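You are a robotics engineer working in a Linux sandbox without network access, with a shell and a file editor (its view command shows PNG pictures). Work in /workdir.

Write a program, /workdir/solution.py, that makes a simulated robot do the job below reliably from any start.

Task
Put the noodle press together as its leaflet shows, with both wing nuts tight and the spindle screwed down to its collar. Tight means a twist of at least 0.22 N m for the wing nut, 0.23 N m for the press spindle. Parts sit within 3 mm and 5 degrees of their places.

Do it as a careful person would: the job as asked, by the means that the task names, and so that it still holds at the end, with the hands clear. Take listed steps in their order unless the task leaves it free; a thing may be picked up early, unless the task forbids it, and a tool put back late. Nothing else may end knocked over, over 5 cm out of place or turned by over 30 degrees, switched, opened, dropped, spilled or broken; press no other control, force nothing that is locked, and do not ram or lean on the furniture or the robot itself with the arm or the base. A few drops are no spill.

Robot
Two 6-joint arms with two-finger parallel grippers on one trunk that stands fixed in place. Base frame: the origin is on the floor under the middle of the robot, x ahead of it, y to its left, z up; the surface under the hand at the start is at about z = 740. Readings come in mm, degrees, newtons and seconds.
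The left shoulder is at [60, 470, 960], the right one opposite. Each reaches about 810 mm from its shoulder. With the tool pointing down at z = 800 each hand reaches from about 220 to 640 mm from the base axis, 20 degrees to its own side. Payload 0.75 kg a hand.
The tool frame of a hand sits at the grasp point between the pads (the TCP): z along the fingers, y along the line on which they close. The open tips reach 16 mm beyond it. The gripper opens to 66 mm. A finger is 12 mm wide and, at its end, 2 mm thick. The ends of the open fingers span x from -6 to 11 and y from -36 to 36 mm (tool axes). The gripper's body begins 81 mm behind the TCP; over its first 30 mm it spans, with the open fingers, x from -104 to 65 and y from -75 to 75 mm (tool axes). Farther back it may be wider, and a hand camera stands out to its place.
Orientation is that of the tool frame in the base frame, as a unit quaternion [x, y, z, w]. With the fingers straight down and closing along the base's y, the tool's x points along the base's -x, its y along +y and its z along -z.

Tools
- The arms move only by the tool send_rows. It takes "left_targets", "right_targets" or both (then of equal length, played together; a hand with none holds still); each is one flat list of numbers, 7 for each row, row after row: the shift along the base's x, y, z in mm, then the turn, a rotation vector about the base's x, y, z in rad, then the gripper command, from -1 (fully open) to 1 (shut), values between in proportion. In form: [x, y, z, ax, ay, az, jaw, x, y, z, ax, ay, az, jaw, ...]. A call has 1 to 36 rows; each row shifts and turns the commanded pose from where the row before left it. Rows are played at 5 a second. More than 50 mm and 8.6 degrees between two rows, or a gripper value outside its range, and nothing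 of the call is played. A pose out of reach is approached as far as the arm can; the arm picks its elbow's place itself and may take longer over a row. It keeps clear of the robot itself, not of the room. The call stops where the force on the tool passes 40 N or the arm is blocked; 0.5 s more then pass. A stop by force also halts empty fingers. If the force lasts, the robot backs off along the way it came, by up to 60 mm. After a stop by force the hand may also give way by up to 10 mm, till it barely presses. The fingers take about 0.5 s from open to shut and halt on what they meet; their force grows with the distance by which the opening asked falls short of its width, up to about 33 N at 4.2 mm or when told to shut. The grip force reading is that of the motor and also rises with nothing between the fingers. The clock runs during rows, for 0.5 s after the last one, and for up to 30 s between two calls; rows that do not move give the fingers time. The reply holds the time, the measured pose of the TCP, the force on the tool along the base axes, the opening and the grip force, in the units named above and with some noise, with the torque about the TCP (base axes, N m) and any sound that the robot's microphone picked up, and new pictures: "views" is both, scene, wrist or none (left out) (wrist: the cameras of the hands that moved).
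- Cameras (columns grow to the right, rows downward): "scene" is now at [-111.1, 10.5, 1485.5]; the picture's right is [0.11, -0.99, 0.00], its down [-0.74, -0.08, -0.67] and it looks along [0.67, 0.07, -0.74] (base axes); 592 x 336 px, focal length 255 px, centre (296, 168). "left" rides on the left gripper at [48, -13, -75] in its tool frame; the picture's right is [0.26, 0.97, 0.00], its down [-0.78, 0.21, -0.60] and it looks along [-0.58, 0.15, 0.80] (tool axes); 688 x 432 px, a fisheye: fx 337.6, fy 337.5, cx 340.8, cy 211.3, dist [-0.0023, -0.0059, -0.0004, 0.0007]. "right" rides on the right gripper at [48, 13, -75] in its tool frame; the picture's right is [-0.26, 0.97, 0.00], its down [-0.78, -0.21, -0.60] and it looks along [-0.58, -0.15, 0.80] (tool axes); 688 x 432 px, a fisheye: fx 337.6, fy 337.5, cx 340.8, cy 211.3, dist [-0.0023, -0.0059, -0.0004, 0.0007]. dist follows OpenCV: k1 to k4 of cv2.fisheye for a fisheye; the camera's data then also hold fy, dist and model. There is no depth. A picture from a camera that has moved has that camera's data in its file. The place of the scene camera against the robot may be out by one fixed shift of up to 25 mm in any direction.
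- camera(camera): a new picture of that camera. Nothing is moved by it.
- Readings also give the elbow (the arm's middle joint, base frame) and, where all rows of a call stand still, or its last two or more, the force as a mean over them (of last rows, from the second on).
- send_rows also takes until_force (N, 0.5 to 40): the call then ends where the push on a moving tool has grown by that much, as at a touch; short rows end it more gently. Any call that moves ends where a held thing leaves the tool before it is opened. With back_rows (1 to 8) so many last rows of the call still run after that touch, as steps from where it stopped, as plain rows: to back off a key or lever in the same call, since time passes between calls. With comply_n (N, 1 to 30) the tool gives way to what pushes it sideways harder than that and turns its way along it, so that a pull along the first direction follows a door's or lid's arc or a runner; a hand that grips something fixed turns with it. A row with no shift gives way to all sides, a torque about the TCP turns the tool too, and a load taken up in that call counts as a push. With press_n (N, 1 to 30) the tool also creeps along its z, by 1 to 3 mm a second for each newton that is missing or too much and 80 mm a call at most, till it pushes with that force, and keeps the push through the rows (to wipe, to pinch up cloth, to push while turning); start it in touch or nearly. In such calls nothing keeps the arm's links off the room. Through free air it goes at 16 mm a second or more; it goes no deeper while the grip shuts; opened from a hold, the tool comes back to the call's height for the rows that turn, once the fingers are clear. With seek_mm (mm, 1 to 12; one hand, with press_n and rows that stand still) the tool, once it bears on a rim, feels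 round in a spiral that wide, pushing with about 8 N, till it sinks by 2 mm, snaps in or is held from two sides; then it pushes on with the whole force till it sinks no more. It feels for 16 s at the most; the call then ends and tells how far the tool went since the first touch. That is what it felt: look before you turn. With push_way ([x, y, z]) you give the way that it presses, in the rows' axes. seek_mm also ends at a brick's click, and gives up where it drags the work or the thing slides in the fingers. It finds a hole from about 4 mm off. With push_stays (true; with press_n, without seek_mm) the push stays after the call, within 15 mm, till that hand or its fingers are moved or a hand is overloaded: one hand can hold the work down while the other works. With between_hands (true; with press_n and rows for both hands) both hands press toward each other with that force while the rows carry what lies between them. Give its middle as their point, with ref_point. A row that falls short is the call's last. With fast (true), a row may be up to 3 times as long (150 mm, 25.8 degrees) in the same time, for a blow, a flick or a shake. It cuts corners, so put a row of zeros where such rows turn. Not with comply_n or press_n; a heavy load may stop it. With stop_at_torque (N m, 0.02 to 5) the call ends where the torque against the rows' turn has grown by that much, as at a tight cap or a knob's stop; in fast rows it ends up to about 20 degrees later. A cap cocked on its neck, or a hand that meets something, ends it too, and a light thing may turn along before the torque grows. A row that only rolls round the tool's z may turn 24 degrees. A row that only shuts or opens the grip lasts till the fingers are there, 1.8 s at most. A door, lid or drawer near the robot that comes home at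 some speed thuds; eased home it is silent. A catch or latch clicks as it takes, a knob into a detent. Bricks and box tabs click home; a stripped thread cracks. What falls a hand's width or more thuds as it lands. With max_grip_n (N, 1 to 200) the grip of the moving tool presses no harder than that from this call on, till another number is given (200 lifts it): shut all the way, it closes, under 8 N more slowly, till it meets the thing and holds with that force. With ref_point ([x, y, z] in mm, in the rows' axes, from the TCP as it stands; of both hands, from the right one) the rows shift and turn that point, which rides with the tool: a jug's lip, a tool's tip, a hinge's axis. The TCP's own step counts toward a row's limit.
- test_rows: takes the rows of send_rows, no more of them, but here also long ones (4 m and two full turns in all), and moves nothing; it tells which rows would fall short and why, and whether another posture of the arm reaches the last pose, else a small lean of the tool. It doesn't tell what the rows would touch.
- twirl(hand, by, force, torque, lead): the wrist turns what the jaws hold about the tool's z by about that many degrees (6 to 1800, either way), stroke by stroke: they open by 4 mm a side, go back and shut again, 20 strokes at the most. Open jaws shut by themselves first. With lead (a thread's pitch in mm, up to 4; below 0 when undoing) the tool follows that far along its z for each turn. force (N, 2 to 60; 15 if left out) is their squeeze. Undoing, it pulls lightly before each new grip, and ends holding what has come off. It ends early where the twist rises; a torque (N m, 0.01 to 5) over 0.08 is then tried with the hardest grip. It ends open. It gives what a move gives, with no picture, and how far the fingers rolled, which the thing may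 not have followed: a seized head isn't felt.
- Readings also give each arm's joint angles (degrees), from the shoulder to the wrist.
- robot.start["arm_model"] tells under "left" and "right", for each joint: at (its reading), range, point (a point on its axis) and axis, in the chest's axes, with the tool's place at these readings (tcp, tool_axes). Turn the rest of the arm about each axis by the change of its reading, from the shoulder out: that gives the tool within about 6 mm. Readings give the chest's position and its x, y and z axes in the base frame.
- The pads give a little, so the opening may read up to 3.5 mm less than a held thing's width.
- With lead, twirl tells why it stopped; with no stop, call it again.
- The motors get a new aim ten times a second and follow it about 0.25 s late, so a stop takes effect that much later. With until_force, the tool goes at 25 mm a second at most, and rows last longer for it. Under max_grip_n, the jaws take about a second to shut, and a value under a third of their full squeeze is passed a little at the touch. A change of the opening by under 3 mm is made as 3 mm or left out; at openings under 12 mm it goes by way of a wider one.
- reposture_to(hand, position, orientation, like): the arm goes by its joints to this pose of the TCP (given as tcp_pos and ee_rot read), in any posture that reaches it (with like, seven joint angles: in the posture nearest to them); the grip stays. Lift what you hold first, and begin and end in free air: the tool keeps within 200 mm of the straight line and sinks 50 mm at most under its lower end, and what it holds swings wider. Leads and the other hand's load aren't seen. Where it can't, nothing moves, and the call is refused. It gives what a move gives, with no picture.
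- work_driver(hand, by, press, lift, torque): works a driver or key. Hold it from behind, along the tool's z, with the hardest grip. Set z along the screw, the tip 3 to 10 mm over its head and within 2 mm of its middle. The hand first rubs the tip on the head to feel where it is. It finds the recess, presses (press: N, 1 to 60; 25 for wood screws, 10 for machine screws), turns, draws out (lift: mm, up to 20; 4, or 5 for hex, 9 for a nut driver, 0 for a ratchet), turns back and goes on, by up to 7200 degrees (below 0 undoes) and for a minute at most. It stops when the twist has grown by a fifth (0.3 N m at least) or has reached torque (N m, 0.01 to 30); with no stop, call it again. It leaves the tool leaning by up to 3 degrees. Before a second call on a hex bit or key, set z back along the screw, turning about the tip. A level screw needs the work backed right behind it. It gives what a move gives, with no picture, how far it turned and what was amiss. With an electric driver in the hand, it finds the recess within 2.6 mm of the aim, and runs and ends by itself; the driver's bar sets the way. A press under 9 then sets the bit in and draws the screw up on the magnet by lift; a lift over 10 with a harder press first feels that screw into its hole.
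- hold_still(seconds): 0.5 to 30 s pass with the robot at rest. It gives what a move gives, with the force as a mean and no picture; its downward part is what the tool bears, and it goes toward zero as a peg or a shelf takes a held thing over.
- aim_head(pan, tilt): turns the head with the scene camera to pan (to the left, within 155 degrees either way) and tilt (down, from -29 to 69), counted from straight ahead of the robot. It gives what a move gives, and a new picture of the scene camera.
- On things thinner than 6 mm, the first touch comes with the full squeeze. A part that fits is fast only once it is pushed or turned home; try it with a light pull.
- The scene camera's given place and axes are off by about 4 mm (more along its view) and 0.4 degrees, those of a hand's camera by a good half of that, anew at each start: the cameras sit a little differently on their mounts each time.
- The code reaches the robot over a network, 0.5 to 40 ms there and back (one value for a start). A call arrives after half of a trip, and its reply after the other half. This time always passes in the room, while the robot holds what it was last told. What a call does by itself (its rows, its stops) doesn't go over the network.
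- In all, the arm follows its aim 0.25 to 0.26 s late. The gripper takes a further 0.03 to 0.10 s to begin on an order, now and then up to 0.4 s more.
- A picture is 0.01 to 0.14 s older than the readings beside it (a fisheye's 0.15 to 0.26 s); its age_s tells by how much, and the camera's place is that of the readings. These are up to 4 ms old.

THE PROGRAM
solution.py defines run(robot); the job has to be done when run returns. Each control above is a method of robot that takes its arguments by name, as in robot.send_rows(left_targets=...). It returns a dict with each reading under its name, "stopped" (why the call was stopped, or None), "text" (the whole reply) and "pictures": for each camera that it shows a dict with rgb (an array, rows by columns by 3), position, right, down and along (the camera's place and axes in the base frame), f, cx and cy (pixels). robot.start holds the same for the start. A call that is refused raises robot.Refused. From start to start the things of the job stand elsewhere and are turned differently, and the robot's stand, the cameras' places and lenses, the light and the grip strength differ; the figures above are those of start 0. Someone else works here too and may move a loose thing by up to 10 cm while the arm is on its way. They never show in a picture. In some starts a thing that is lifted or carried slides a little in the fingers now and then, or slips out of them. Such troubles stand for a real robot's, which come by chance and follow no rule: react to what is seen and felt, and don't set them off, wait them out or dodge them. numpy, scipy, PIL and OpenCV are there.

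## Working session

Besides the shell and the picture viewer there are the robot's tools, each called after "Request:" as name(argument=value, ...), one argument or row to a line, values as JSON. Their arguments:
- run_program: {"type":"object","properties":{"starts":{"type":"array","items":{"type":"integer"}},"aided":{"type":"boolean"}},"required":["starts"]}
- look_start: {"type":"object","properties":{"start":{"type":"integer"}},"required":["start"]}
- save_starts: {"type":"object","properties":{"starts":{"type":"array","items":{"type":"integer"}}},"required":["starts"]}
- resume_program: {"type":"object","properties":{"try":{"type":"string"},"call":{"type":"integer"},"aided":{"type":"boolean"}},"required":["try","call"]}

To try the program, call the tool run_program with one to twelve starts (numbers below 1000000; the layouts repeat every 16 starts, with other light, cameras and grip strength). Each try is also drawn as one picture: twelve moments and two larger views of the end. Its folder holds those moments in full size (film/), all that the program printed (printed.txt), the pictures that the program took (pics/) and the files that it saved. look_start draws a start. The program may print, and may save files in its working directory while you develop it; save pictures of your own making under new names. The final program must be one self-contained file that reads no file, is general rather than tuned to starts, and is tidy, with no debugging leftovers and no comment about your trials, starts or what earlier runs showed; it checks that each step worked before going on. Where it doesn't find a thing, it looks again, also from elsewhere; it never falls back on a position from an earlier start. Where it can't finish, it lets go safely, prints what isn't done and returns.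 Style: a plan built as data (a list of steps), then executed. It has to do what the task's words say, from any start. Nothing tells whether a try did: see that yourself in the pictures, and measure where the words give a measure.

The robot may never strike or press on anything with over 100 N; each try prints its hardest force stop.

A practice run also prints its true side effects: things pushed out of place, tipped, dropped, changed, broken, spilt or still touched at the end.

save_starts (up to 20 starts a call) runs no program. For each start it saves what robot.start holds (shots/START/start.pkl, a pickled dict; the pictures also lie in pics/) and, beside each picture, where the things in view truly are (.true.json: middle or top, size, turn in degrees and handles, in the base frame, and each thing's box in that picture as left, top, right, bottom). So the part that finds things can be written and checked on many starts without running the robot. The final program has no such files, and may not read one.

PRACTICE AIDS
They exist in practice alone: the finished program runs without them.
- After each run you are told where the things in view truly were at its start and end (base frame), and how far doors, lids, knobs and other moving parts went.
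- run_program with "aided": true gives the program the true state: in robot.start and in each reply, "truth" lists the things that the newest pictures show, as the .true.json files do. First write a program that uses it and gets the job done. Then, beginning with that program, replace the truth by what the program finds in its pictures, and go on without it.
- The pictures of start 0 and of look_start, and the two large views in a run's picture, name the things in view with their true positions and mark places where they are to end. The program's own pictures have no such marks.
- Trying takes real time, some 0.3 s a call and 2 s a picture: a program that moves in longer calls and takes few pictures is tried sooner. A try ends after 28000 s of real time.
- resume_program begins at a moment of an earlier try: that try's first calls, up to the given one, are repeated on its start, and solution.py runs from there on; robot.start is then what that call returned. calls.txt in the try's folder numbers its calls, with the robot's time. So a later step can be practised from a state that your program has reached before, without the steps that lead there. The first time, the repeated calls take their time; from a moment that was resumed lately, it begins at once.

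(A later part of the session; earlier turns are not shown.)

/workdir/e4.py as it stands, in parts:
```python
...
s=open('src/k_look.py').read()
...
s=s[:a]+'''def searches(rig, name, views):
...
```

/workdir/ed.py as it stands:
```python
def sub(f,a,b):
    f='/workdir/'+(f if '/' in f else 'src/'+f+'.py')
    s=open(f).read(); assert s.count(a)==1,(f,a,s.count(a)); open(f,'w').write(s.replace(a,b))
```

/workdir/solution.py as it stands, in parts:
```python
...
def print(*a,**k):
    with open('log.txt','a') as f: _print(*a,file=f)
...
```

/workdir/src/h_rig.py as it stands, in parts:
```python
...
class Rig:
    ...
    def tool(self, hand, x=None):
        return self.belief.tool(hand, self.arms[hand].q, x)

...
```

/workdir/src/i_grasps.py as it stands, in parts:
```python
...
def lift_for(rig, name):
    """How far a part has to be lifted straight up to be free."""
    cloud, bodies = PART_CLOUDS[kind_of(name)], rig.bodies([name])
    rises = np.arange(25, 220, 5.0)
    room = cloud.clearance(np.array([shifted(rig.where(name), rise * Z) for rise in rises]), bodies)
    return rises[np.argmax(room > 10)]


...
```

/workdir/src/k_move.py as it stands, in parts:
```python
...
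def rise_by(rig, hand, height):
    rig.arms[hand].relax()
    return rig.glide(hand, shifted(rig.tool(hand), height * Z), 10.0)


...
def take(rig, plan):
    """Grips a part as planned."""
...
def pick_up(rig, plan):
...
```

```bash
cd /workdir; cp -r src old/src_ctx15; grep -n "def lift_for" -A8 src/*.py; python3 - <<'E'
from ed import sub
sub('k_move','''def pick_up(rig, plan):
    name, hand, lift = plan.name, plan.hand, lift_for(rig, plan.name)
    take(rig, plan)
    height = rig.tool(hand)[2, 3]
    rise_by(rig, hand, lift + 5)
    if rig.tool(hand)[2, 3] < height + lift / 3:
''','''def pick_up(rig, plan):
    """Takes a part and lifts it. An outstretched arm sags so far under a heavy one that it has to be sent up twice."""
    name, hand, lift = plan.name, plan.hand, lift_for(rig, plan.name)
    take(rig, plan)
    height = rig.tool(hand)[2, 3]
    rise_by(rig, hand, lift + 5)
    if rig.tool(hand)[2, 3] < height + lift / 2 and rig.reply[hand + "_contact_force"][2] > -18:
        rise_by(rig, hand, height + lift + 5 - rig.tool(hand)[2, 3])
    if rig.tool(hand)[2, 3] < height + lift / 3:
''')
E
cat mk.sh; cat src/m_plan.py; cat exp/full.py; wc -l src/*
```

```text
src/i_grasps.py:140:def lift_for(rig, name):
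src/i_grasps.py-141-    """How far a part has to be lifted straight up to be free."""
src/i_grasps.py-142-    cloud, bodies = PART_CLOUDS[kind_of(name)], rig.bodies([name])
src/i_grasps.py-143-    rises = np.arange(25, 220, 5.0)
src/i_grasps.py-144-    room = cloud.clearance(np.array([shifted(rig.where(name), rise * Z) for rise in rises]), bodies)
src/i_grasps.py-145-    return rises[np.argmax(room > 10)]
src/i_grasps.py-146-
src/i_grasps.py-147-
src/i_grasps.py-148-def taking_costs(rig, name, bodies):
#!/bin/sh
# mk.sh [exp file]: build solution.py from src (+ harness + experiment)
cd /workdir; if [ -n "$1" ]; then cat src/*.py exp/harness.py exp/$1.py > solution.py; else cat src/*.py > solution.py; fi; python3 -m py_compile solution.py && rm -rf __pycache__


# -------------------------------------------------------------------- the job
PLAN = [
    ("find the press", find_press),
    ("find the parts", survey),
    ("fetch parts that will be hard to reach", fetch_early),
    ("slide the cradle plate down the rods", fit, "cradle"),
    ("set the die in the cradle, cup up", fit, "die"),
    ("stand the barrel in the die", fit, "barrel"),
    ("drop the piston into the barrel, seat up", fit, "piston"),
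    ("see that the barrel stands in the middle", centre_stack),
    ("put the first sleeve on its rod", fit, "sleeve left"),
    ("put the second sleeve on its rod", fit, "sleeve right"),
    ("lay the cross bar on the sleeves", fit, "bar"),
    ("screw the first wing nut tight", screw, "nut left"),
    ("screw the second wing nut tight", screw, "nut right"),
    ("screw the spindle down to its collar", screw, "spindle"),
]
TRIES = 8


def stand_clear(rig):
    """Puts down what the hands hold, and parks them."""
    for hand, arm in rig.arms.items():
        if rig.clearance(hand)(arm.q[None])[0] < 5:
            if not arm.held and arm.opening < 1:
                rig.fingers(hand, 25)
            rise_by(rig, hand, 40)
    for hand, arm in rig.arms.items():
        if arm.held:
            park(rig, other(hand))
            put_away(rig, hand)
    with suppress(Blocked):  # then the other arm has to leave first
        park(rig, HANDS[1])
    for hand in HANDS:
        park(rig, hand)


def recover(rig):
    """Starts afresh after a setback, with empty hands and a new look at the press."""
    stand_clear(rig)
    if "base" in rig.belief.anchors:
        rig.jolted(6)
        look_at_base(rig, call_nearer_hand(rig, rig.middle("base")))


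def perform(rig, task, action, *arguments):
    """True if a step was done, at the first try or at a later one."""
    for attempt in range(TRIES):
        try:
            if attempt:
                recover(rig)
            action(rig, *arguments)
            return True
        except (Setback, rig.robot.Refused) as setback:
            print("Setback at '%s': %s." % (task, setback))
    return False


def run(robot):
    rig = Rig(robot)
    to_do = list(PLAN)
    while to_do and perform(rig, *to_do[0]):
        print("Done: %s." % to_do.pop(0)[0])
    for task, *_ in to_do:
        print("NOT done: %s." % task)
    if not perform(rig, "stand clear", stand_clear):
        print("NOT done: stand clear.")
def main(robot): steps(Rig(robot))
    90 src/a_geometry.py
   184 src/b_shapes.py
    96 src/c_kit.py
   313 src/d_vision.py
    74 src/e_arm.py
   107 src/f_belief.py
   122 src/g_room.py
   380 src/h_rig.py
   246 src/i_grasps.py
    52 src/j_layout.py
   109 src/j_search.py
   235 src/k_look.py
   431 src/k_move.py
   179 src/l_wrench.py
    69 src/m_plan.py
  2687 total
```

```bash
cd /workdir; for d in runs/056_* runs/053_* runs/043_*; do echo $d $(tail -1 $d/calls.txt) $(tail -1 $d/log.txt | cut -c1-120); done; cat src/l_wrench.py
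```

```text
runs/056_start127 887 2264.3 s send_rows real 3242 s, cpu 183, calls 887, 303 MB
runs/056_start130 932 2348.9 s send_rows real 3497 s, cpu 172, calls 932, 329 MB
runs/056_start131 905 2402.6 s send_rows real 3338 s, cpu 181, calls 905, 304 MB
runs/056_start133 992 2607.3 s send_rows real 3587 s, cpu 194, calls 992, 306 MB
runs/056_start139 915 2416.3 s send_rows real 3386 s, cpu 192, calls 915, 369 MB
runs/056_start142 913 2419.3 s send_rows real 3545 s, cpu 165, calls 913, 303 MB
runs/053_start111 896 3030.7 s send_rows real 3381 s, cpu 492, calls 896, 485 MB
runs/053_start112 930 2442.2 s send_rows real 3368 s, cpu 161, calls 930, 334 MB
runs/053_start113 918 2501.5 s send_rows real 3340 s, cpu 178, calls 918, 379 MB
runs/053_start115 893 2354.8 s send_rows real 3196 s, cpu 190, calls 893, 372 MB
runs/053_start119 1184 3009.3 s send_rows real 4066 s, cpu 218, calls 1184, 535 MB
runs/053_start122 1075 2574.6 s send_rows real 3692 s, cpu 181, calls 1075, 421 MB
runs/043_start65 1191 4223.7 s send_rows real 4913 s, cpu 933, calls 1191, 612 MB
runs/043_start66 2374 7651.7 s send_rows real 7945 s, cpu 1242, calls 2374, 664 MB
runs/043_start70 1139 3486.1 s send_rows real 4410 s, cpu 417, calls 1139, 619 MB
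runs/043_start73 1196 4485.4 s send_rows real 4994 s, cpu 1016, calls 1196, 634 MB
runs/043_start74 1028 3293.5 s send_rows real 4157 s, cpu 468, calls 1028, 632 MB
runs/043_start77 166 586.5 s send_rows real 704 s, cpu 125, calls 166, 373 MB


# ------------------------------------------------------------------- screwing
class Wrench:
    """Screws a wing nut or the spindle down: the two fingers are the pins of a wrench, which the tool's roll turns.

    That also works with the tool leaning, as it must at the far end of the arm's reach.
    """
    # loose, firm: the height on the part, once it is down, at which the pins bear, and their opening: to run it down and to tighten it;
    # depth: how far their tips reach past that height; clear, back: the opening and the retreat that free them for the way back;
    # wings: the part's axis that they push on; pitch and travel: of the thread; step: degrees for each row
    KINDS = {"nut": dict(loose=(9, 24), firm=(3.5, 21), depth=1.5, clear=34, back=33, wings=0, pitch=1.25, travel=7, step=7.2),
             "spindle": dict(loose=(75, 42), firm=(73, 42), depth=20.5, clear=42, back=52, wings=1, pitch=1.5, travel=8.5, step=4)}
    END, SWEEP, LIMIT = 125, 250, 170  # rolls: where a stroke ends, how long it is, and how far the wrist may go
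    TIGHT = 0.39  # N m over the twist that it runs with; some is lost between fingers and wings, and more as the tool leans

    def __init__(self, rig, name):
        self.rig, self.name = rig, name
        self.__dict__.update(self.KINDS[kind_of(name)])
        self.running = []  # the twist at the end of each free stroke
        self.overshoot = 0.0  # how much deeper than asked the pins come to rest
        self.height = self.loose[0]
        cost, self.hand, self.lean = min(self.stances(), key=lambda stance: stance[0])
        if not np.isfinite(cost):
            raise Setback("the %s is out of reach" % name)
        self.arm = rig.arms[self.hand]

    def point(self):
        return apply(seat_of(self.rig, self.name), (self.height - self.travel) * Z)

    def to_go(self):
        """How far the part was still up when it was last seen."""
        return self.rig.where(self.name)[2, 3] - seat_of(self.rig, self.name)[2, 3] + self.travel

    def postures(self, hand, lean, back, rolls):
        q = self.rig.belief.joints(hand, pose(self.point(), lean) @ pose((self.depth - 16.3 - back) * Z))
        return np.array([np.r_[q[:5], np.radians(roll)] for roll in rolls])

    def stances(self):
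        """(cost, hand, the tool's lean) for all ways to stand over the part."""
        rig, rolls = self.rig, np.linspace(-self.END, self.END, 11)
        bodies = rig.keep_out + rig.bodies([self.name])
        for hand in HANDS:
            out = unit((self.point() - shoulder(hand)) * [1, 1, 0])
            for tilt in range(0, 40, 2):
                lean = rot(np.cross(out, Z), tilt) @ np.c_[-out, np.cross(Z, out), -Z]
                q = np.vstack([self.postures(hand, lean, back, rolls) for back in (0, self.back + 15)])
                room = hand_clearance(*rig.belief.links(hand, q), self.clear, bodies).min()
                yield strain(q).max() + (tilt / 15) ** 2 + np.exp(-max(room, -3) / 3), hand, lean

    def posture(self, roll, back=0.0):
        return self.postures(self.hand, self.lean, back, [roll])[0]

    def tool(self, roll, back=0.0):
        return self.rig.belief.tool(self.hand, self.posture(roll, back))

    def rolled(self):
        return np.degrees(self.arm.aim[5])

    def off(self):
        """How far the pins are from where they should be."""
        return self.rig.tool(self.hand)[:3, 3] - self.tool(self.rolled())[:3, 3]

    def centred(self):
        return np.hypot(*self.off()[:2]) < 8

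    def twist(self):
        return -np.array(self.rig.reply[self.hand + "_wrist_torque"]) @ self.rig.tool(self.hand)[:3, 2]

    def load(self):
        """The twist over and above that of the free strokes."""
        return self.twist() - np.clip(np.median(self.running or [0.15]), 0.08, 0.22)

    def roll(self, to, step, **options):
        rolls = np.linspace(self.rolled(), to, 1 + max(1, int(np.ceil(abs(to - self.rolled()) / step))))[1:]
        return self.rig.play(self.hand, [np.r_[self.arm.aim[:5], np.radians(roll)] for roll in rolls], touching=True, **options)

    def across(self):
        """The roll at which the fingers stand on either side of the part's wings."""
        wings = self.rig.where(self.name)[:3, self.wings]
        return min(range(-150, 30, 5), key=lambda roll: abs(self.tool(roll)[:3, 1] @ wings))

    def approach(self):
        rig, hand = self.rig, self.hand
        self.arm.opening, self.height = FULL_OPENING, self.loose[0]
        go(rig, hand, self.tool(self.across(), self.back + 15), [self.tool(roll) for roll in np.linspace(-self.END, self.END, 7)])
        rig.anchor(hand)
        rig.belief.loosen(self.name, "pose", spread_of((0.3, 0.3, 0.5), (0.3, 0.3, 10)))
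        rig.look(hand, self.name)
        self.arm.opening = self.clear
        rig.settle(hand, self.tool(self.across(), self.back), 1.5, 3, -self.lean[:, 2])

    def engage(self, height, opening):
        """Brings the pins down between the wings. True if they got there."""
        rig, arm, self.height = self.rig, self.arm, height
        for _ in range(2):  # a call ends early when the part is felt to leave the fingers
            if rig.glide(self.hand, self.tool(self.rolled(), self.overshoot), 12.0, touching=True):
                arm.side, arm.opening = np.zeros(6), opening
                if rig.play(self.hand, [], still=2):
                    return arm.width < opening + 2.5 and self.centred() and self.off()[2] < 9
        return False

    def slacken(self, roll):
        """Rolls with the pins clear of the hub, so that they can't take the part back with them."""
        if self.arm.opening < self.loose[1]:
            self.arm.opening = self.loose[1] + 1
            self.rig.play(self.hand, [])
        self.roll(max(roll, -self.LIMIT), 12)

    def release(self):
        """Takes the pins off the wings, and up."""
        self.slacken(self.rolled() - 24)
        self.arm.opening = self.clear
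        for _ in range(3):
            if self.rig.glide(self.hand, self.tool(self.rolled(), self.back), 14.0, touching=True):
                break

    def stroke(self):
        """Turns to the end of the stroke, in pieces so that a pin that catches can't drag the press. True if the part ran freely."""
        for roll in np.arange(self.END, self.rolled() + 20, -60)[::-1]:
            if not (self.roll(roll, self.step, stop_at_torque=0.16) and self.centred() and self.load() < 0.16):
                return False
        self.running.append(self.twist())
        return True

    def run_down(self):
        """Turns the part stroke by stroke. True if it stopped with the pins still on its wings."""
        for _ in range(int(2 * self.travel / self.pitch) + 6):
            engaged = self.engage(*self.loose)
            self.overshoot = np.clip(self.overshoot - 0.3 * self.off()[2], -4, 7)
            if not (engaged and self.stroke()):
                return engaged and self.centred()
            self.release()
            self.roll(self.END - self.SWEEP, 22)
            self.arm.bias[:5] += 0.3 * (self.arm.aim - self.arm.q)[:5]
        return False

    def tighten(self, contact):
        """Sets the pins deep, and turns on in small steps from about the roll where they meet the wings. True if the part became tight."""
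        for _ in range(4):  # leaning pins climb up the wings, and are then set anew
            self.slacken(contact - 18)
            if not self.engage(*self.firm):
                break
            deep, loads = self.off()[2], [0, 0]
            while self.off()[2] < deep + 4 and self.centred():
                self.roll(self.rolled() + (1 if loads[-1] > 0.15 else 2), 2)
                loads.append(self.load())
                if np.mean(loads[-2:]) > self.TIGHT * (1 + 0.6 * np.hypot(*self.lean[:2, 2])):
                    return True
                if self.rolled() > min(contact + (25 if max(loads[-2:]) < 0.1 else 70), self.LIMIT):
                    return False
            contact = self.rolled()
        return False

    def run(self):
        """True if the part became tight; False if the pins lost it on the way."""
        self.approach()
        tight = self.to_go() < 1.5 and self.engage(*self.loose) and self.tighten(self.across() + 45)
        if not tight:
            self.arm.opening = self.clear
            tight = self.run_down() and self.tighten(self.rolled())
        self.release()
        self.rig.glide(self.hand, self.tool(self.rolled(), self.back + 20), 12.0)
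        self.rig.jolted()
        return tight


def screw(rig, name):
    """Puts a nut or the spindle on its thread, screws it tight, and sees that it is all the way down."""
    fit(rig, name)
    wrench = Wrench(rig, name)
    for _ in range(8):
        if wrench.run():
            break
        fit(rig, name)
    else:
        raise Setback("the %s didn't become tight" % name)
    if not seen_in_seat(rig, name) or wrench.to_go() > 1.5:
        raise Setback("the %s is tight, but not down" % name)
```

```bash
cd /workdir; python3 - <<'E'
from ed import sub
sub('m_plan','''TRIES = 8
''','''TRIES = 8
PATIENCE = 3 * 3600  # s on the robot's clock, after which a step gets only two tries
''')
sub('m_plan','''            print("Setback at '%s': %s." % (task, setback))
''','''            print("Setback at '%s': %s." % (task, setback))
            if attempt and rig.reply["clock"] > PATIENCE:
                break
''')
E
./mk.sh; head -40 solution.py; python3 -m pyflakes solution.py 2>&1 | head; grep -n -i "truth\|open(\|pickle\|trial\|start [0-9]" solution.py
```

```text
from contextlib import suppress
from functools import cached_property, partial
from itertools import islice, product

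import cv2
import numpy as np
from scipy.spatial import ConvexHull, cKDTree
from scipy.spatial.distance import cdist
from scipy.spatial.transform import Rotation

# ------------------------------------------------------------------ geometry
# Lengths are in mm. A pose is a 4 x 4 matrix.
X, Y, Z = np.eye(3)


def unit(v):
    v = np.asarray(v, float)
    return v / np.maximum(np.linalg.norm(v, axis=-1, keepdims=True), 1e-12)


def rot(axis, degrees):
    return Rotation.from_rotvec(unit(axis) * np.radians(degrees)).as_matrix()


def rotvec(R):
    return Rotation.from_matrix(R[:3, :3]).as_rotvec()


def pose(p=(0, 0, 0), R=None):
    T = np.eye(4)
    T[:3, 3] = p
    if R is not None:
        T[:3, :3] = R
    return T


def inv(T):
    return pose(-T[:3, :3].T @ T[:3, 3], T[:3, :3].T)


python3.13: No module named pyflakes
```

```bash
cd /workdir; cat src/c_kit.py src/g_room.py src/j_layout.py src/j_search.py
```

```text
# ------------------------------------------------------------------- the kit
# Each thing's origin is the middle of its underside (the board's: of its top); long things lie along y.
ROD = 70.0  # how far the rods stand from the middle of the base


def base_shape():
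    shape = Shape(2.0)
    shape.box((-60, -105, 0), (60, 105, 18.4), RED, 3.3)
    for y in (ROD, -ROD):
        shape.drum(10.8, 24.4, 75, RED, (0, y), rings=(False, True), weight=0.6)
        shape.ring((0, y), 18.4, 15.8, weight=0.6)
        shape.drum(3.8, 75, 210, GREY, (0, y), rings=(False, True))
    return shape


def nut_shape():
    shape = Shape(0.7).drum(9, 0.5, 12.25, YELLOW, bore=(5.1, 0.5, 12.25))
    outline = np.array([(8.7, 3.6), (19.75, 9.5), (19.75, 22), (12, 22), (8.7, 15)])
    for side in (1, -1):
        faces = [np.c_[side * outline[:, 0], np.full(5, y), outline[:, 1]] for y in (2, -2)]
        shape.hull(np.vstack(faces), YELLOW)
        for face in faces:
            for a, b in zip(face, face[1:]):
                shape.line(a, b)
        for a, b in zip(faces[0][1:4], faces[1][1:4]):
            shape.line(a, b)
    return shape


def stand_shape(loaded):
    shape = Shape(2.0).box((-35, -75, 0), (35, 75, 10), YELLOW, 2).drum(17.8, 10, 46, YELLOW, (0, -50), (7, 10, 46), weight=0.3)
    if loaded:
        shape.drum(10.3, 46.8, 53, GREY, (0, -50), weight=0.3).box((-34, -58, 74.5), (34, -42, 92), YELLOW, 5, weight=0.3)
        for y in (8, 58):
            shape.drum(10.7, 10, 100, BLACK, (0, y))
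    return shape


KIT = {
    "base": base_shape(),
    "board": Shape(5.0).box((-170, -370, -12), (170, 370, 0), GREY, 4, weight=0.5),
    "stand": stand_shape(loaded=False),
    "rack": stand_shape(loaded=True),  # the stand, with the sleeves and the spindle on it
    "cradle": Shape().box((-31, -88, 0), (31, 88, 14), GREY, holes=[(0, ROD, 4.6), (0, -ROD, 4.6), (0, 0, 24.3)]),
    "die": Shape().drum(22.5, 0, 8, YELLOW, rings=(True, False)).drum(29, 8, 24, YELLOW, bore=(25.4, 10.5, 24)),
    "barrel": Shape().drum(24.4, 0, 75, GREY, bore=(21.8, 0, 75)),
    "piston": Shape().drum(20.4, 0, 57.5, WHITE),
    "sleeve": Shape().drum(10.7, 0, 90, BLACK, bore=(5.1, 0, 90)),
    "bar": Shape().box((-16, -88, 0), (16, 88, 16), RED, holes=[(0, ROD, 4.5), (0, -ROD, 4.5), (0, 0, 6)]),
    "nut": nut_shape(),
    "spindle": Shape().box((-8, -34, 64.5), (8, 34, 82), YELLOW, 5).drum(10.3, 36.8, 43, GREY).drum(5.4, 0, 64.5, GREY, rings=(True, False)),
}


def kind_of(name):
    return name.split()[0]


def shape_of(name):
    return KIT[kind_of(name)]


def finger_shape(side):
    """A finger, with the inner edge of its tip in the plane y = 0 of the tool frame."""
    shape, mirror = Shape(0.5), np.array([1, side, 1])
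    tip = np.array([(-1.34, 0, 16.3), (8.35, 0, 16.4), (8.35, 2.3, 16.4), (-1.34, 2.3, 16.3)]) * mirror
    knuckle = np.array([(-21.5, 5.6, -39), (19.7, 5.6, -39), (19.7, 25.6, -39), (-21.5, 22, -39)]) * mirror
    shape.hull(np.vstack([tip, knuckle]), BLACK)
    shape.hull(np.array([(x, y, z) for x in (-22, 25) for y, z in ((4, -39), (30, -39), (0, -81), (35, -81))]) * mirror, BLACK)
    shape.line(tip[0], tip[1], margin=1.5)
    for corner, share in ((0, 0.83), (2, 0.48)):
        shape.line(tip[corner], tip[corner] + share * (knuckle[corner] - tip[corner]), margin=1.5)
    return shape


FINGERS = {side: finger_shape(side) for side in (1, -1)}


def palm_shape():
    """The gripper's body in the tool frame: rail, motor, the tall block on its back, and the camera."""
    shape = Shape(4.0)
    for low, high in (((-28, -75, -115), (25, 75, -81)), ((-30, -32, -220), (28, 32, -115)),
                      ((-60, -15, -135), (-28, 15, -108)), ((25, -21, -100), (62, 21, -70))):
        shape.box(low, high, BLACK)
    shape.hull(np.array([(x, y, z) for x, z in ((-104, -86), (-55, -108), (-55, -135), (-104, -135)) for y in (-23, 23)]), BLACK)
    return shape


def block(low, high):
    return Shape(20.0).box(low, high, BLACK)


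PALM = palm_shape()
LINK = block((-28, -28, -20), (28, 28, 300))


# ---------------------------------------------------------------- collisions
ROOMY = 15.0  # clearances are only told up to this


class Cloud:
    """Points on a moving thing, each with the margin that it should keep, sorted into small groups."""

    def __init__(self, points, margins):
        groups = [np.c_[points, np.broadcast_to(margins, len(points))]]
        while len(groups[0]) > 24:
            groups = [half for g in groups for half in np.array_split(g[np.argsort(g[:, np.ptp(g[:, :3], axis=0).argmax()])], 2)]
        self.groups = np.array([np.resize(g, (len(groups[0]), 4)) for g in groups])
        self.centres = self.groups[..., :3].mean(1)
        self.radii = (np.linalg.norm(self.groups[..., :3] - self.centres[:, None], axis=2) + self.groups[..., 3]).max(1)
        self.centre = self.centres.mean(0)
        self.radius = (np.linalg.norm(self.centres - self.centre, axis=1) + self.radii).max()

    def clearance(self, poses, bodies):
        """For each of many poses, the least room left between the points and the (shape, pose) bodies."""
        if len(poses) > 2000:
            return np.concatenate([self.clearance(half, bodies) for half in np.array_split(poses, 2)])
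        least = np.full(len(poses), ROOMY)
        middles = poses[:, :3, :3] @ self.centre + poses[:, :3, 3]
        for shape, T in bodies:
            near = np.flatnonzero((shape.distance(apply(inv(T), middles)) < self.radius + ROOMY) & (least > -ROOMY))
            if not len(near):
                continue
            local = inv(T) @ poses[near]
            turn, shift = np.swapaxes(local[:, :3, :3], 1, 2), local[:, None, :3, 3]
            bound = shape.distance((self.centres @ turn + shift).reshape(-1, 3)).reshape(len(near), -1) - self.radii
            m, k = np.nonzero(bound < least[near, None])
            if len(m):
                points = self.groups[k, :, :3] @ turn[m] + shift[m]
                gaps = shape.distance(points.reshape(-1, 3)).reshape(len(m), -1) - self.groups[k, :, 3]
                np.minimum.at(least, near[m], gaps.min(1))
        return least


def finger_cloud(shape):
    fine, coarse = shape.surface(3.0), shape.surface(6.0)
    points = np.vstack([fine[fine[:, 2] > -12], coarse[coarse[:, 2] <= -12]])
    return Cloud(points, 1.0 + 0.05 * (16 - points[:, 2]))


FINGER_CLOUDS = {side: finger_cloud(shape) for side, shape in FINGERS.items()}
PALM_CLOUD = Cloud(PALM.surface(6.0), 2.0)
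FOREARM_CLOUD = Cloud(np.linspace(0, FOREARM, 16)[:, None] * Z, 45.0)
PART_CLOUDS = {kind: Cloud(shape.surface(7.0), 2.0) for kind, shape in KIT.items() if kind not in ("board", "base", "stand", "rack")}


def hand_bodies(tool, opening):
    return [(PALM, tool)] + [(FINGERS[side], tool @ pose(side * opening / 2 * Y)) for side in (1, -1)]


def hand_clearance(forearms, tools, opening, bodies):
    """The room that the fingers have, and the room that the rest of the arm has."""
    apart = np.zeros_like(tools)
    apart[:, :3, 3] = tools[:, :3, 1] * np.reshape(opening, (-1, 1)) / 2
    gaps = [FINGER_CLOUDS[side].clearance(tools + side * apart, bodies) for side in (1, -1)]
    return np.array([np.minimum(*gaps), np.minimum(PALM_CLOUD.clearance(tools, bodies), FOREARM_CLOUD.clearance(forearms, bodies))])


def leeway(q):
    """How far postures are from a stretched elbow, a straight or folded wrist, and the joints' limits: 0 is too near, 1 is ample."""
    degrees = np.degrees(q)
    block_inward = np.maximum(np.cos(q[..., 5]) * -1, 0)
    return np.stack([(degrees[..., 2] - 29) / 20, (degrees[..., 4] - 14) / 20, (120 - 22 * block_inward - degrees[..., 4]) / 12,
                     (np.degrees(np.minimum(q - JOINT_LOW, JOINT_HIGH - q)) / [20, 6, 20, 20, 20, 20]).min(-1) - 0.15], -1)


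def strain(q):
    """How awkward postures are: 0 at ease, infinite where they mustn't be used."""
    room = leeway(q)
    return np.where(room.min(-1) < 0, np.inf, np.sum(np.maximum(1 - room, 0) ** 2, -1))


LEVERS = np.array([500, 500, 400, 150, 200, 80.0])  # about how many mm a joint moves the hand for each radian


def stretch(a, b, step=10.0):
    """Postures on the straight way from a to b in joint space."""
    return np.linspace(a, b, 2 + int(np.linalg.norm((b - a) * LEVERS) / step))


def find_way(start, goal, free):
    """Postures to pass on the way from start to goal, or None. free(postures) tells which are allowed."""
    if free(stretch(start, goal)).all():
        return [start, goal]
    random = np.random.default_rng(0)
    trees = [[(start, None)], [(goal, None)]]

    def grow(tree, target):
        k = np.argmin(np.linalg.norm((np.array([node[0] for node in tree]) - target) * LEVERS, axis=1))
        way = stretch(tree[k][0], target)
        ok = free(way)
        last = len(way) - 1 if ok.all() else np.argmin(ok) - 2
        if last > 0:
            tree.append((way[last], k))
        return tree[-1][0] if last > 0 else None, ok.all()

    def branch(tree):
        way, k = [], len(tree) - 1
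        while k is not None:
            way.append(tree[k][0])
            k = tree[k][1]
        return way

    for turn in range(400):
        raised = np.radians([0, -12, 0, 0, 0, 0])
        target = start + random.random() * (goal - start) + raised + random.normal(size=6) * (60 + turn) / LEVERS
        reached, _ = grow(trees[turn % 2], target)
        if reached is not None and grow(trees[1 - turn % 2], reached)[1]:
            way = branch(trees[0])[::-1] + branch(trees[1])[1:]
            short = [way[0]]
            while len(way) > 1:
                k = next(k for k in range(len(way) - 1, 0, -1) if k == 1 or free(stretch(way[0], way[k])).all())
                way = way[k:]
                short.append(way[0])
            return short
    return None


# ---------------------------------------------------------------- the bench
BOARD_TOP, TABLE_TOP = 752.0, 740.0
SEATS = {  # where each part ends, from the middle of the base's underside
    "cradle": (0, 0, 75), "die": (0, 0, 81), "barrel": (0, 0, 91.5), "piston": (0, 0, 91.5),
    "sleeve left": (0, ROD, 89), "sleeve right": (0, -ROD, 89), "bar": (0, 0, 179),
    "nut left": (0, ROD, 202), "nut right": (0, -ROD, 202), "spindle": (0, 0, 165.5)}
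ON_STAND = {"sleeve left": (0, 58, 10), "sleeve right": (0, 8, 10), "spindle": (0, -50, 10)}
BENCH = (  # what loose parts lie on: a thing, the corners of a level patch in its frame, and that patch's height over the board
    ("board", (-210, -560), (220, 540), -12), ("board", (-170, -370), (170, 370), 0),
    ("stand", (-35, -75), (35, 75), 10), ("base", (-60, -105), (60, 105), 18.4))
STOREYS = (("cradle", (-31, -88), (31, 88), 89), ("bar", (-16, -88), (16, 88), 195))  # where on the press a slipped part may land
OVERLOOKS = (  # two sets of points on the board, over which the hands see all of the bench
    ((0, 400, 0), (0, 210, 0), (-90, 20, 0), (-20, -330, 0), (70, -110, 0)),
    ((70, 430, 0), (-110, 330, 0), (90, 110, 0), (-120, -170, 0), (50, -400, 0)))


def seat_of(rig, name):
    return rig.where("base") @ pose(SEATS[name])


def floors_of(rig, name, near=None, reach=80):
    """Where a part is looked for: levels, each with a function that gives the exact height at some points, or nan beyond its bounds."""

    def heights(patches, points):
        found = np.full(len(points), np.nan)
        for frame, low, high, height in patches:
            local = apply(frame, points)[:, :2]
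            found[np.all((local > low) & (local < high), 1)] = BOARD_TOP + height
        return found if near is None else np.where(np.linalg.norm((points - near)[:, :2], axis=1) < reach, found, np.nan)

    levels = {0: [patch for patch in BENCH if patch[0] in rig.belief.anchors]}
    if name in rig.last_seen:
        levels.update({patch[-1]: [patch] for patch in STOREYS if is_fitted(rig, patch[0])})
    return [(BOARD_TOP + level, partial(heights, [(inv(rig.where(thing)), *rest) for thing, *rest in patches]))
            for level, patches in levels.items()]


def is_fitted(rig, name):
    return name in rig.belief.anchors and rig.belief.carrier(name) == "base"


def keep_out_zones(rig):
    """The table, the robot's own deck and arm mounts, the leaflet behind all of the kit, and what lies left of the board."""
    board = rig.where("board")
    far = max(185, *(apply(inv(board) @ T, shape.corners)[:, 0].max() for shape, T in rig.bodies()))
    leaflet = Shape().hull(np.array([(far + x, y, z) for y in (-300, 340) for x, z in ((0, -12), (215, -12), (65, 260), (215, 260))]), WHITE)
    heap = Shape().drum(95, -12, 135, RED, (167, 530))
    zones = [(block((-300, -1200, 640), (1200, 1200, TABLE_TOP)), np.eye(4)), (block((-300, -620, 640), (180, 620, 840)), np.eye(4)),
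             (leaflet, board), (heap, board)]
    return zones + [(block((-75, -75, -130), (75, 75, 50)), pose(shoulder(hand))) for hand in HANDS]


# ------------------------------------------------------------ finding things
def yawed(turns, step, period=360):
    return [rot(Z, yaw) @ R for R in turns for yaw in np.arange(0, period, step)]


LIES = {  # the ways in which each kind of thing may lie
    "base": yawed([UPRIGHT], 10, 180), "rack": yawed([UPRIGHT], 10),
    "cradle": yawed([UPRIGHT, rot(Y, 90)], 10, 180), "bar": yawed([UPRIGHT, rot(Y, 90)], 10, 180),
    "die": [UPRIGHT, OVER] + yawed([rot(X, 22)], 45),
    "barrel": [UPRIGHT] + yawed([ON_SIDE], 15, 180), "piston": [UPRIGHT] + yawed([ON_SIDE], 15, 180),
    "sleeve": [UPRIGHT] + yawed([ON_SIDE], 12, 180), "spindle": yawed([rot(Y, 93)], 15) + yawed([UPRIGHT, OVER], 20, 180),
    "nut": yawed([UPRIGHT], 20, 180) + yawed([ON_SIDE @ rot(Z, roll) for roll in (-15, 15)], 20)}


def propped_lies(name):
    """The ways in which a part may lean on other things after a fall."""
    rolls = range(0, 180, 36) if handling(name).turns == 2 else [0]
    return yawed([rot(X, tilt) @ rot(Z, roll) for tilt in range(20, 180, 24) for roll in rolls], 24)


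def merit(fit):
    return fit.support - 0.3 * fit.expected


def sightings(view, shape, turns, level, floor, others, count=4):
    """The likeliest poses of a shape in a view, with their blur in mm. It lies on a floor at about this level."""
    eye, colour = view.pose[:3, 3], shape.colour
    scale = view.focal[0] / (1.2 * max(eye[2] - level, 100))
    blur = min((2, 4, 8), key=lambda b: abs(np.log(20 * b / (shape.radius * scale))))
    tile = min(30 * blur, 72)
    pixels = np.stack(np.meshgrid(*(np.arange(tile / 2, size + tile / 4, tile) for size in view.size)), -1).reshape(-1, 2)
    steps = np.linspace(-tile / 2, tile / 2, 1 + int(tile / 1.4 / blur))
    grid = np.stack(np.meshgrid(steps, steps), -1).reshape(-1, 2)
    found = []
    for pixel in pixels:
        rays = view.rays(np.vstack([pixel, pixel + grid]))
        if rays[:, 2].max() > -0.25:
            continue
        places = eye + rays * (level + shape.centre[2] / 2 - eye[2]) / rays[:, 2:]
        heights = floor(places[1:])
        usable = np.isfinite(heights) & view.inside(pixel + grid)
        if colour in (RED, YELLOW):
            usable &= sample(view.patches(colour, 3 * blur), (pixel + grid)[None])[0] > 0.1
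        if not usable.any():
            continue
        middle = np.r_[places[1:][usable, :2].mean(0), heights[usable].max()]
        moves = np.c_[places[1:, :2], heights][usable] - middle
        for R in turns:
            T = resting(shape, R, middle)
            edges = Edges(view, [(shape, T)], others, 1.5 * blur)
            if len(edges) > 8:
                shifts = np.tensordot(moves, edges.motion(pose(middle))[..., :3], (1, 2))
                score = (edges.coarse_scores(shifts, blur) - 0.2 * edges.weight.sum()) * blur
                found.append((score.max(), shifted(T, moves[score.argmax()])))
    chosen = []
    for _, T in sorted(found, key=lambda f: -f[0])[:20 * count]:
        near = [np.linalg.norm(apply(T, shape.centre) - apply(C, shape.centre)) < 0.5 * shape.radius for C in chosen]
        if sum(near) < 2 and len(chosen) < count:
            chosen.append(T)
    return [(T, blur / scale) for T in chosen]


def fit_near(views, shape, T, spread, others, tries=2):
    return Fit(views, [(shape, T)], pose(apply(T, shape.centre)), spread, others).search(tries)


def gaps_to(bodies, points):
    return np.min([body.distance(apply(inv(T), points), hollow=True) for body, T in bodies] or [np.inf], 0)


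def hunt(views, name, floors, others, askew=0.1, lies=None):
    """Fits of a thing that lies somewhere in the views, best first. With askew = 1 it may be propped up on something."""
    shape, fits = shape_of(name), []
    for view, floor in product(views, floors):
        for T, blur in sightings(view, shape, lies or LIES[kind_of(name)], *floor, others):
            spread = spread_of((blur + 3 * askew, blur + 3 * askew, 6 * askew), np.array([0, 0, 4]) + askew * min(12, 400 / shape.radius))
            fit = fit_near([view], shape, T, spread, others)
            if fit.share > 0.25 and np.mean(gaps_to(others, apply(fit.pose, shape.inner[:200])) < 1) < 0.5:
                fits.append(fit_near(views, shape, fit.pose, spread, others))
    return sorted(fits, key=merit, reverse=True)


def grounded(shape, T, supports):
    """A fitted pose, levelled if it nearly is, and let down (or up) onto what is just under it."""
    for axis in T[:3, :3].T:
        if np.hypot(*axis[:2]) * shape.radius < 2.5:
            T = about(apply(T, shape.centre), align(axis, np.sign(axis[2]) * Z)) @ T
            break
    points = apply(T, shape.samples[shape.samples[:, 7] == 0, :3] if shape.solids[0][0] == "drum" else shape.corners)
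    for rise in np.arange(-6, 8, 0.25):
        if gaps_to(supports, points + rise * Z).min() > 0:
            return shifted(T, rise * Z) if rise > -6 else T
    return T


def seat_mark(views, T):
    """How plainly the views show the round, bluish steel seat on top of a piston at T. Below 0, that end is seen to be bare."""
    circle, marks = spins(24)[:, :3, 0], []
    centres = np.array([[(x, y, 58)] for x in range(-4, 5) for y in range(-4, 5)])
    for view in views:
        to_eye = view.pose[:3, 3] - apply(T, 58 * Z)
        if unit(to_eye) @ T[:3, 2] > 0.45 and np.linalg.norm(to_eye) < 280 and view.inside(view.project(apply(T, 58 * Z)), 20):
            inner, outer = (sample(view.rgb, view.project(apply(T, centres + radius * circle))) for radius in (6, 9.5))
            step = np.median(np.log((outer + 5) / (inner + 5)), 1)
            mark = np.max(step[:, 0] - step[:, 2] + 0.3 * np.abs(step.mean(1))) - 0.028
            marks.append(max(mark, 0) if np.median(outer.max(-1)) > 240 else mark)  # glare may hide it
    return max(marks, default=0.0)
```

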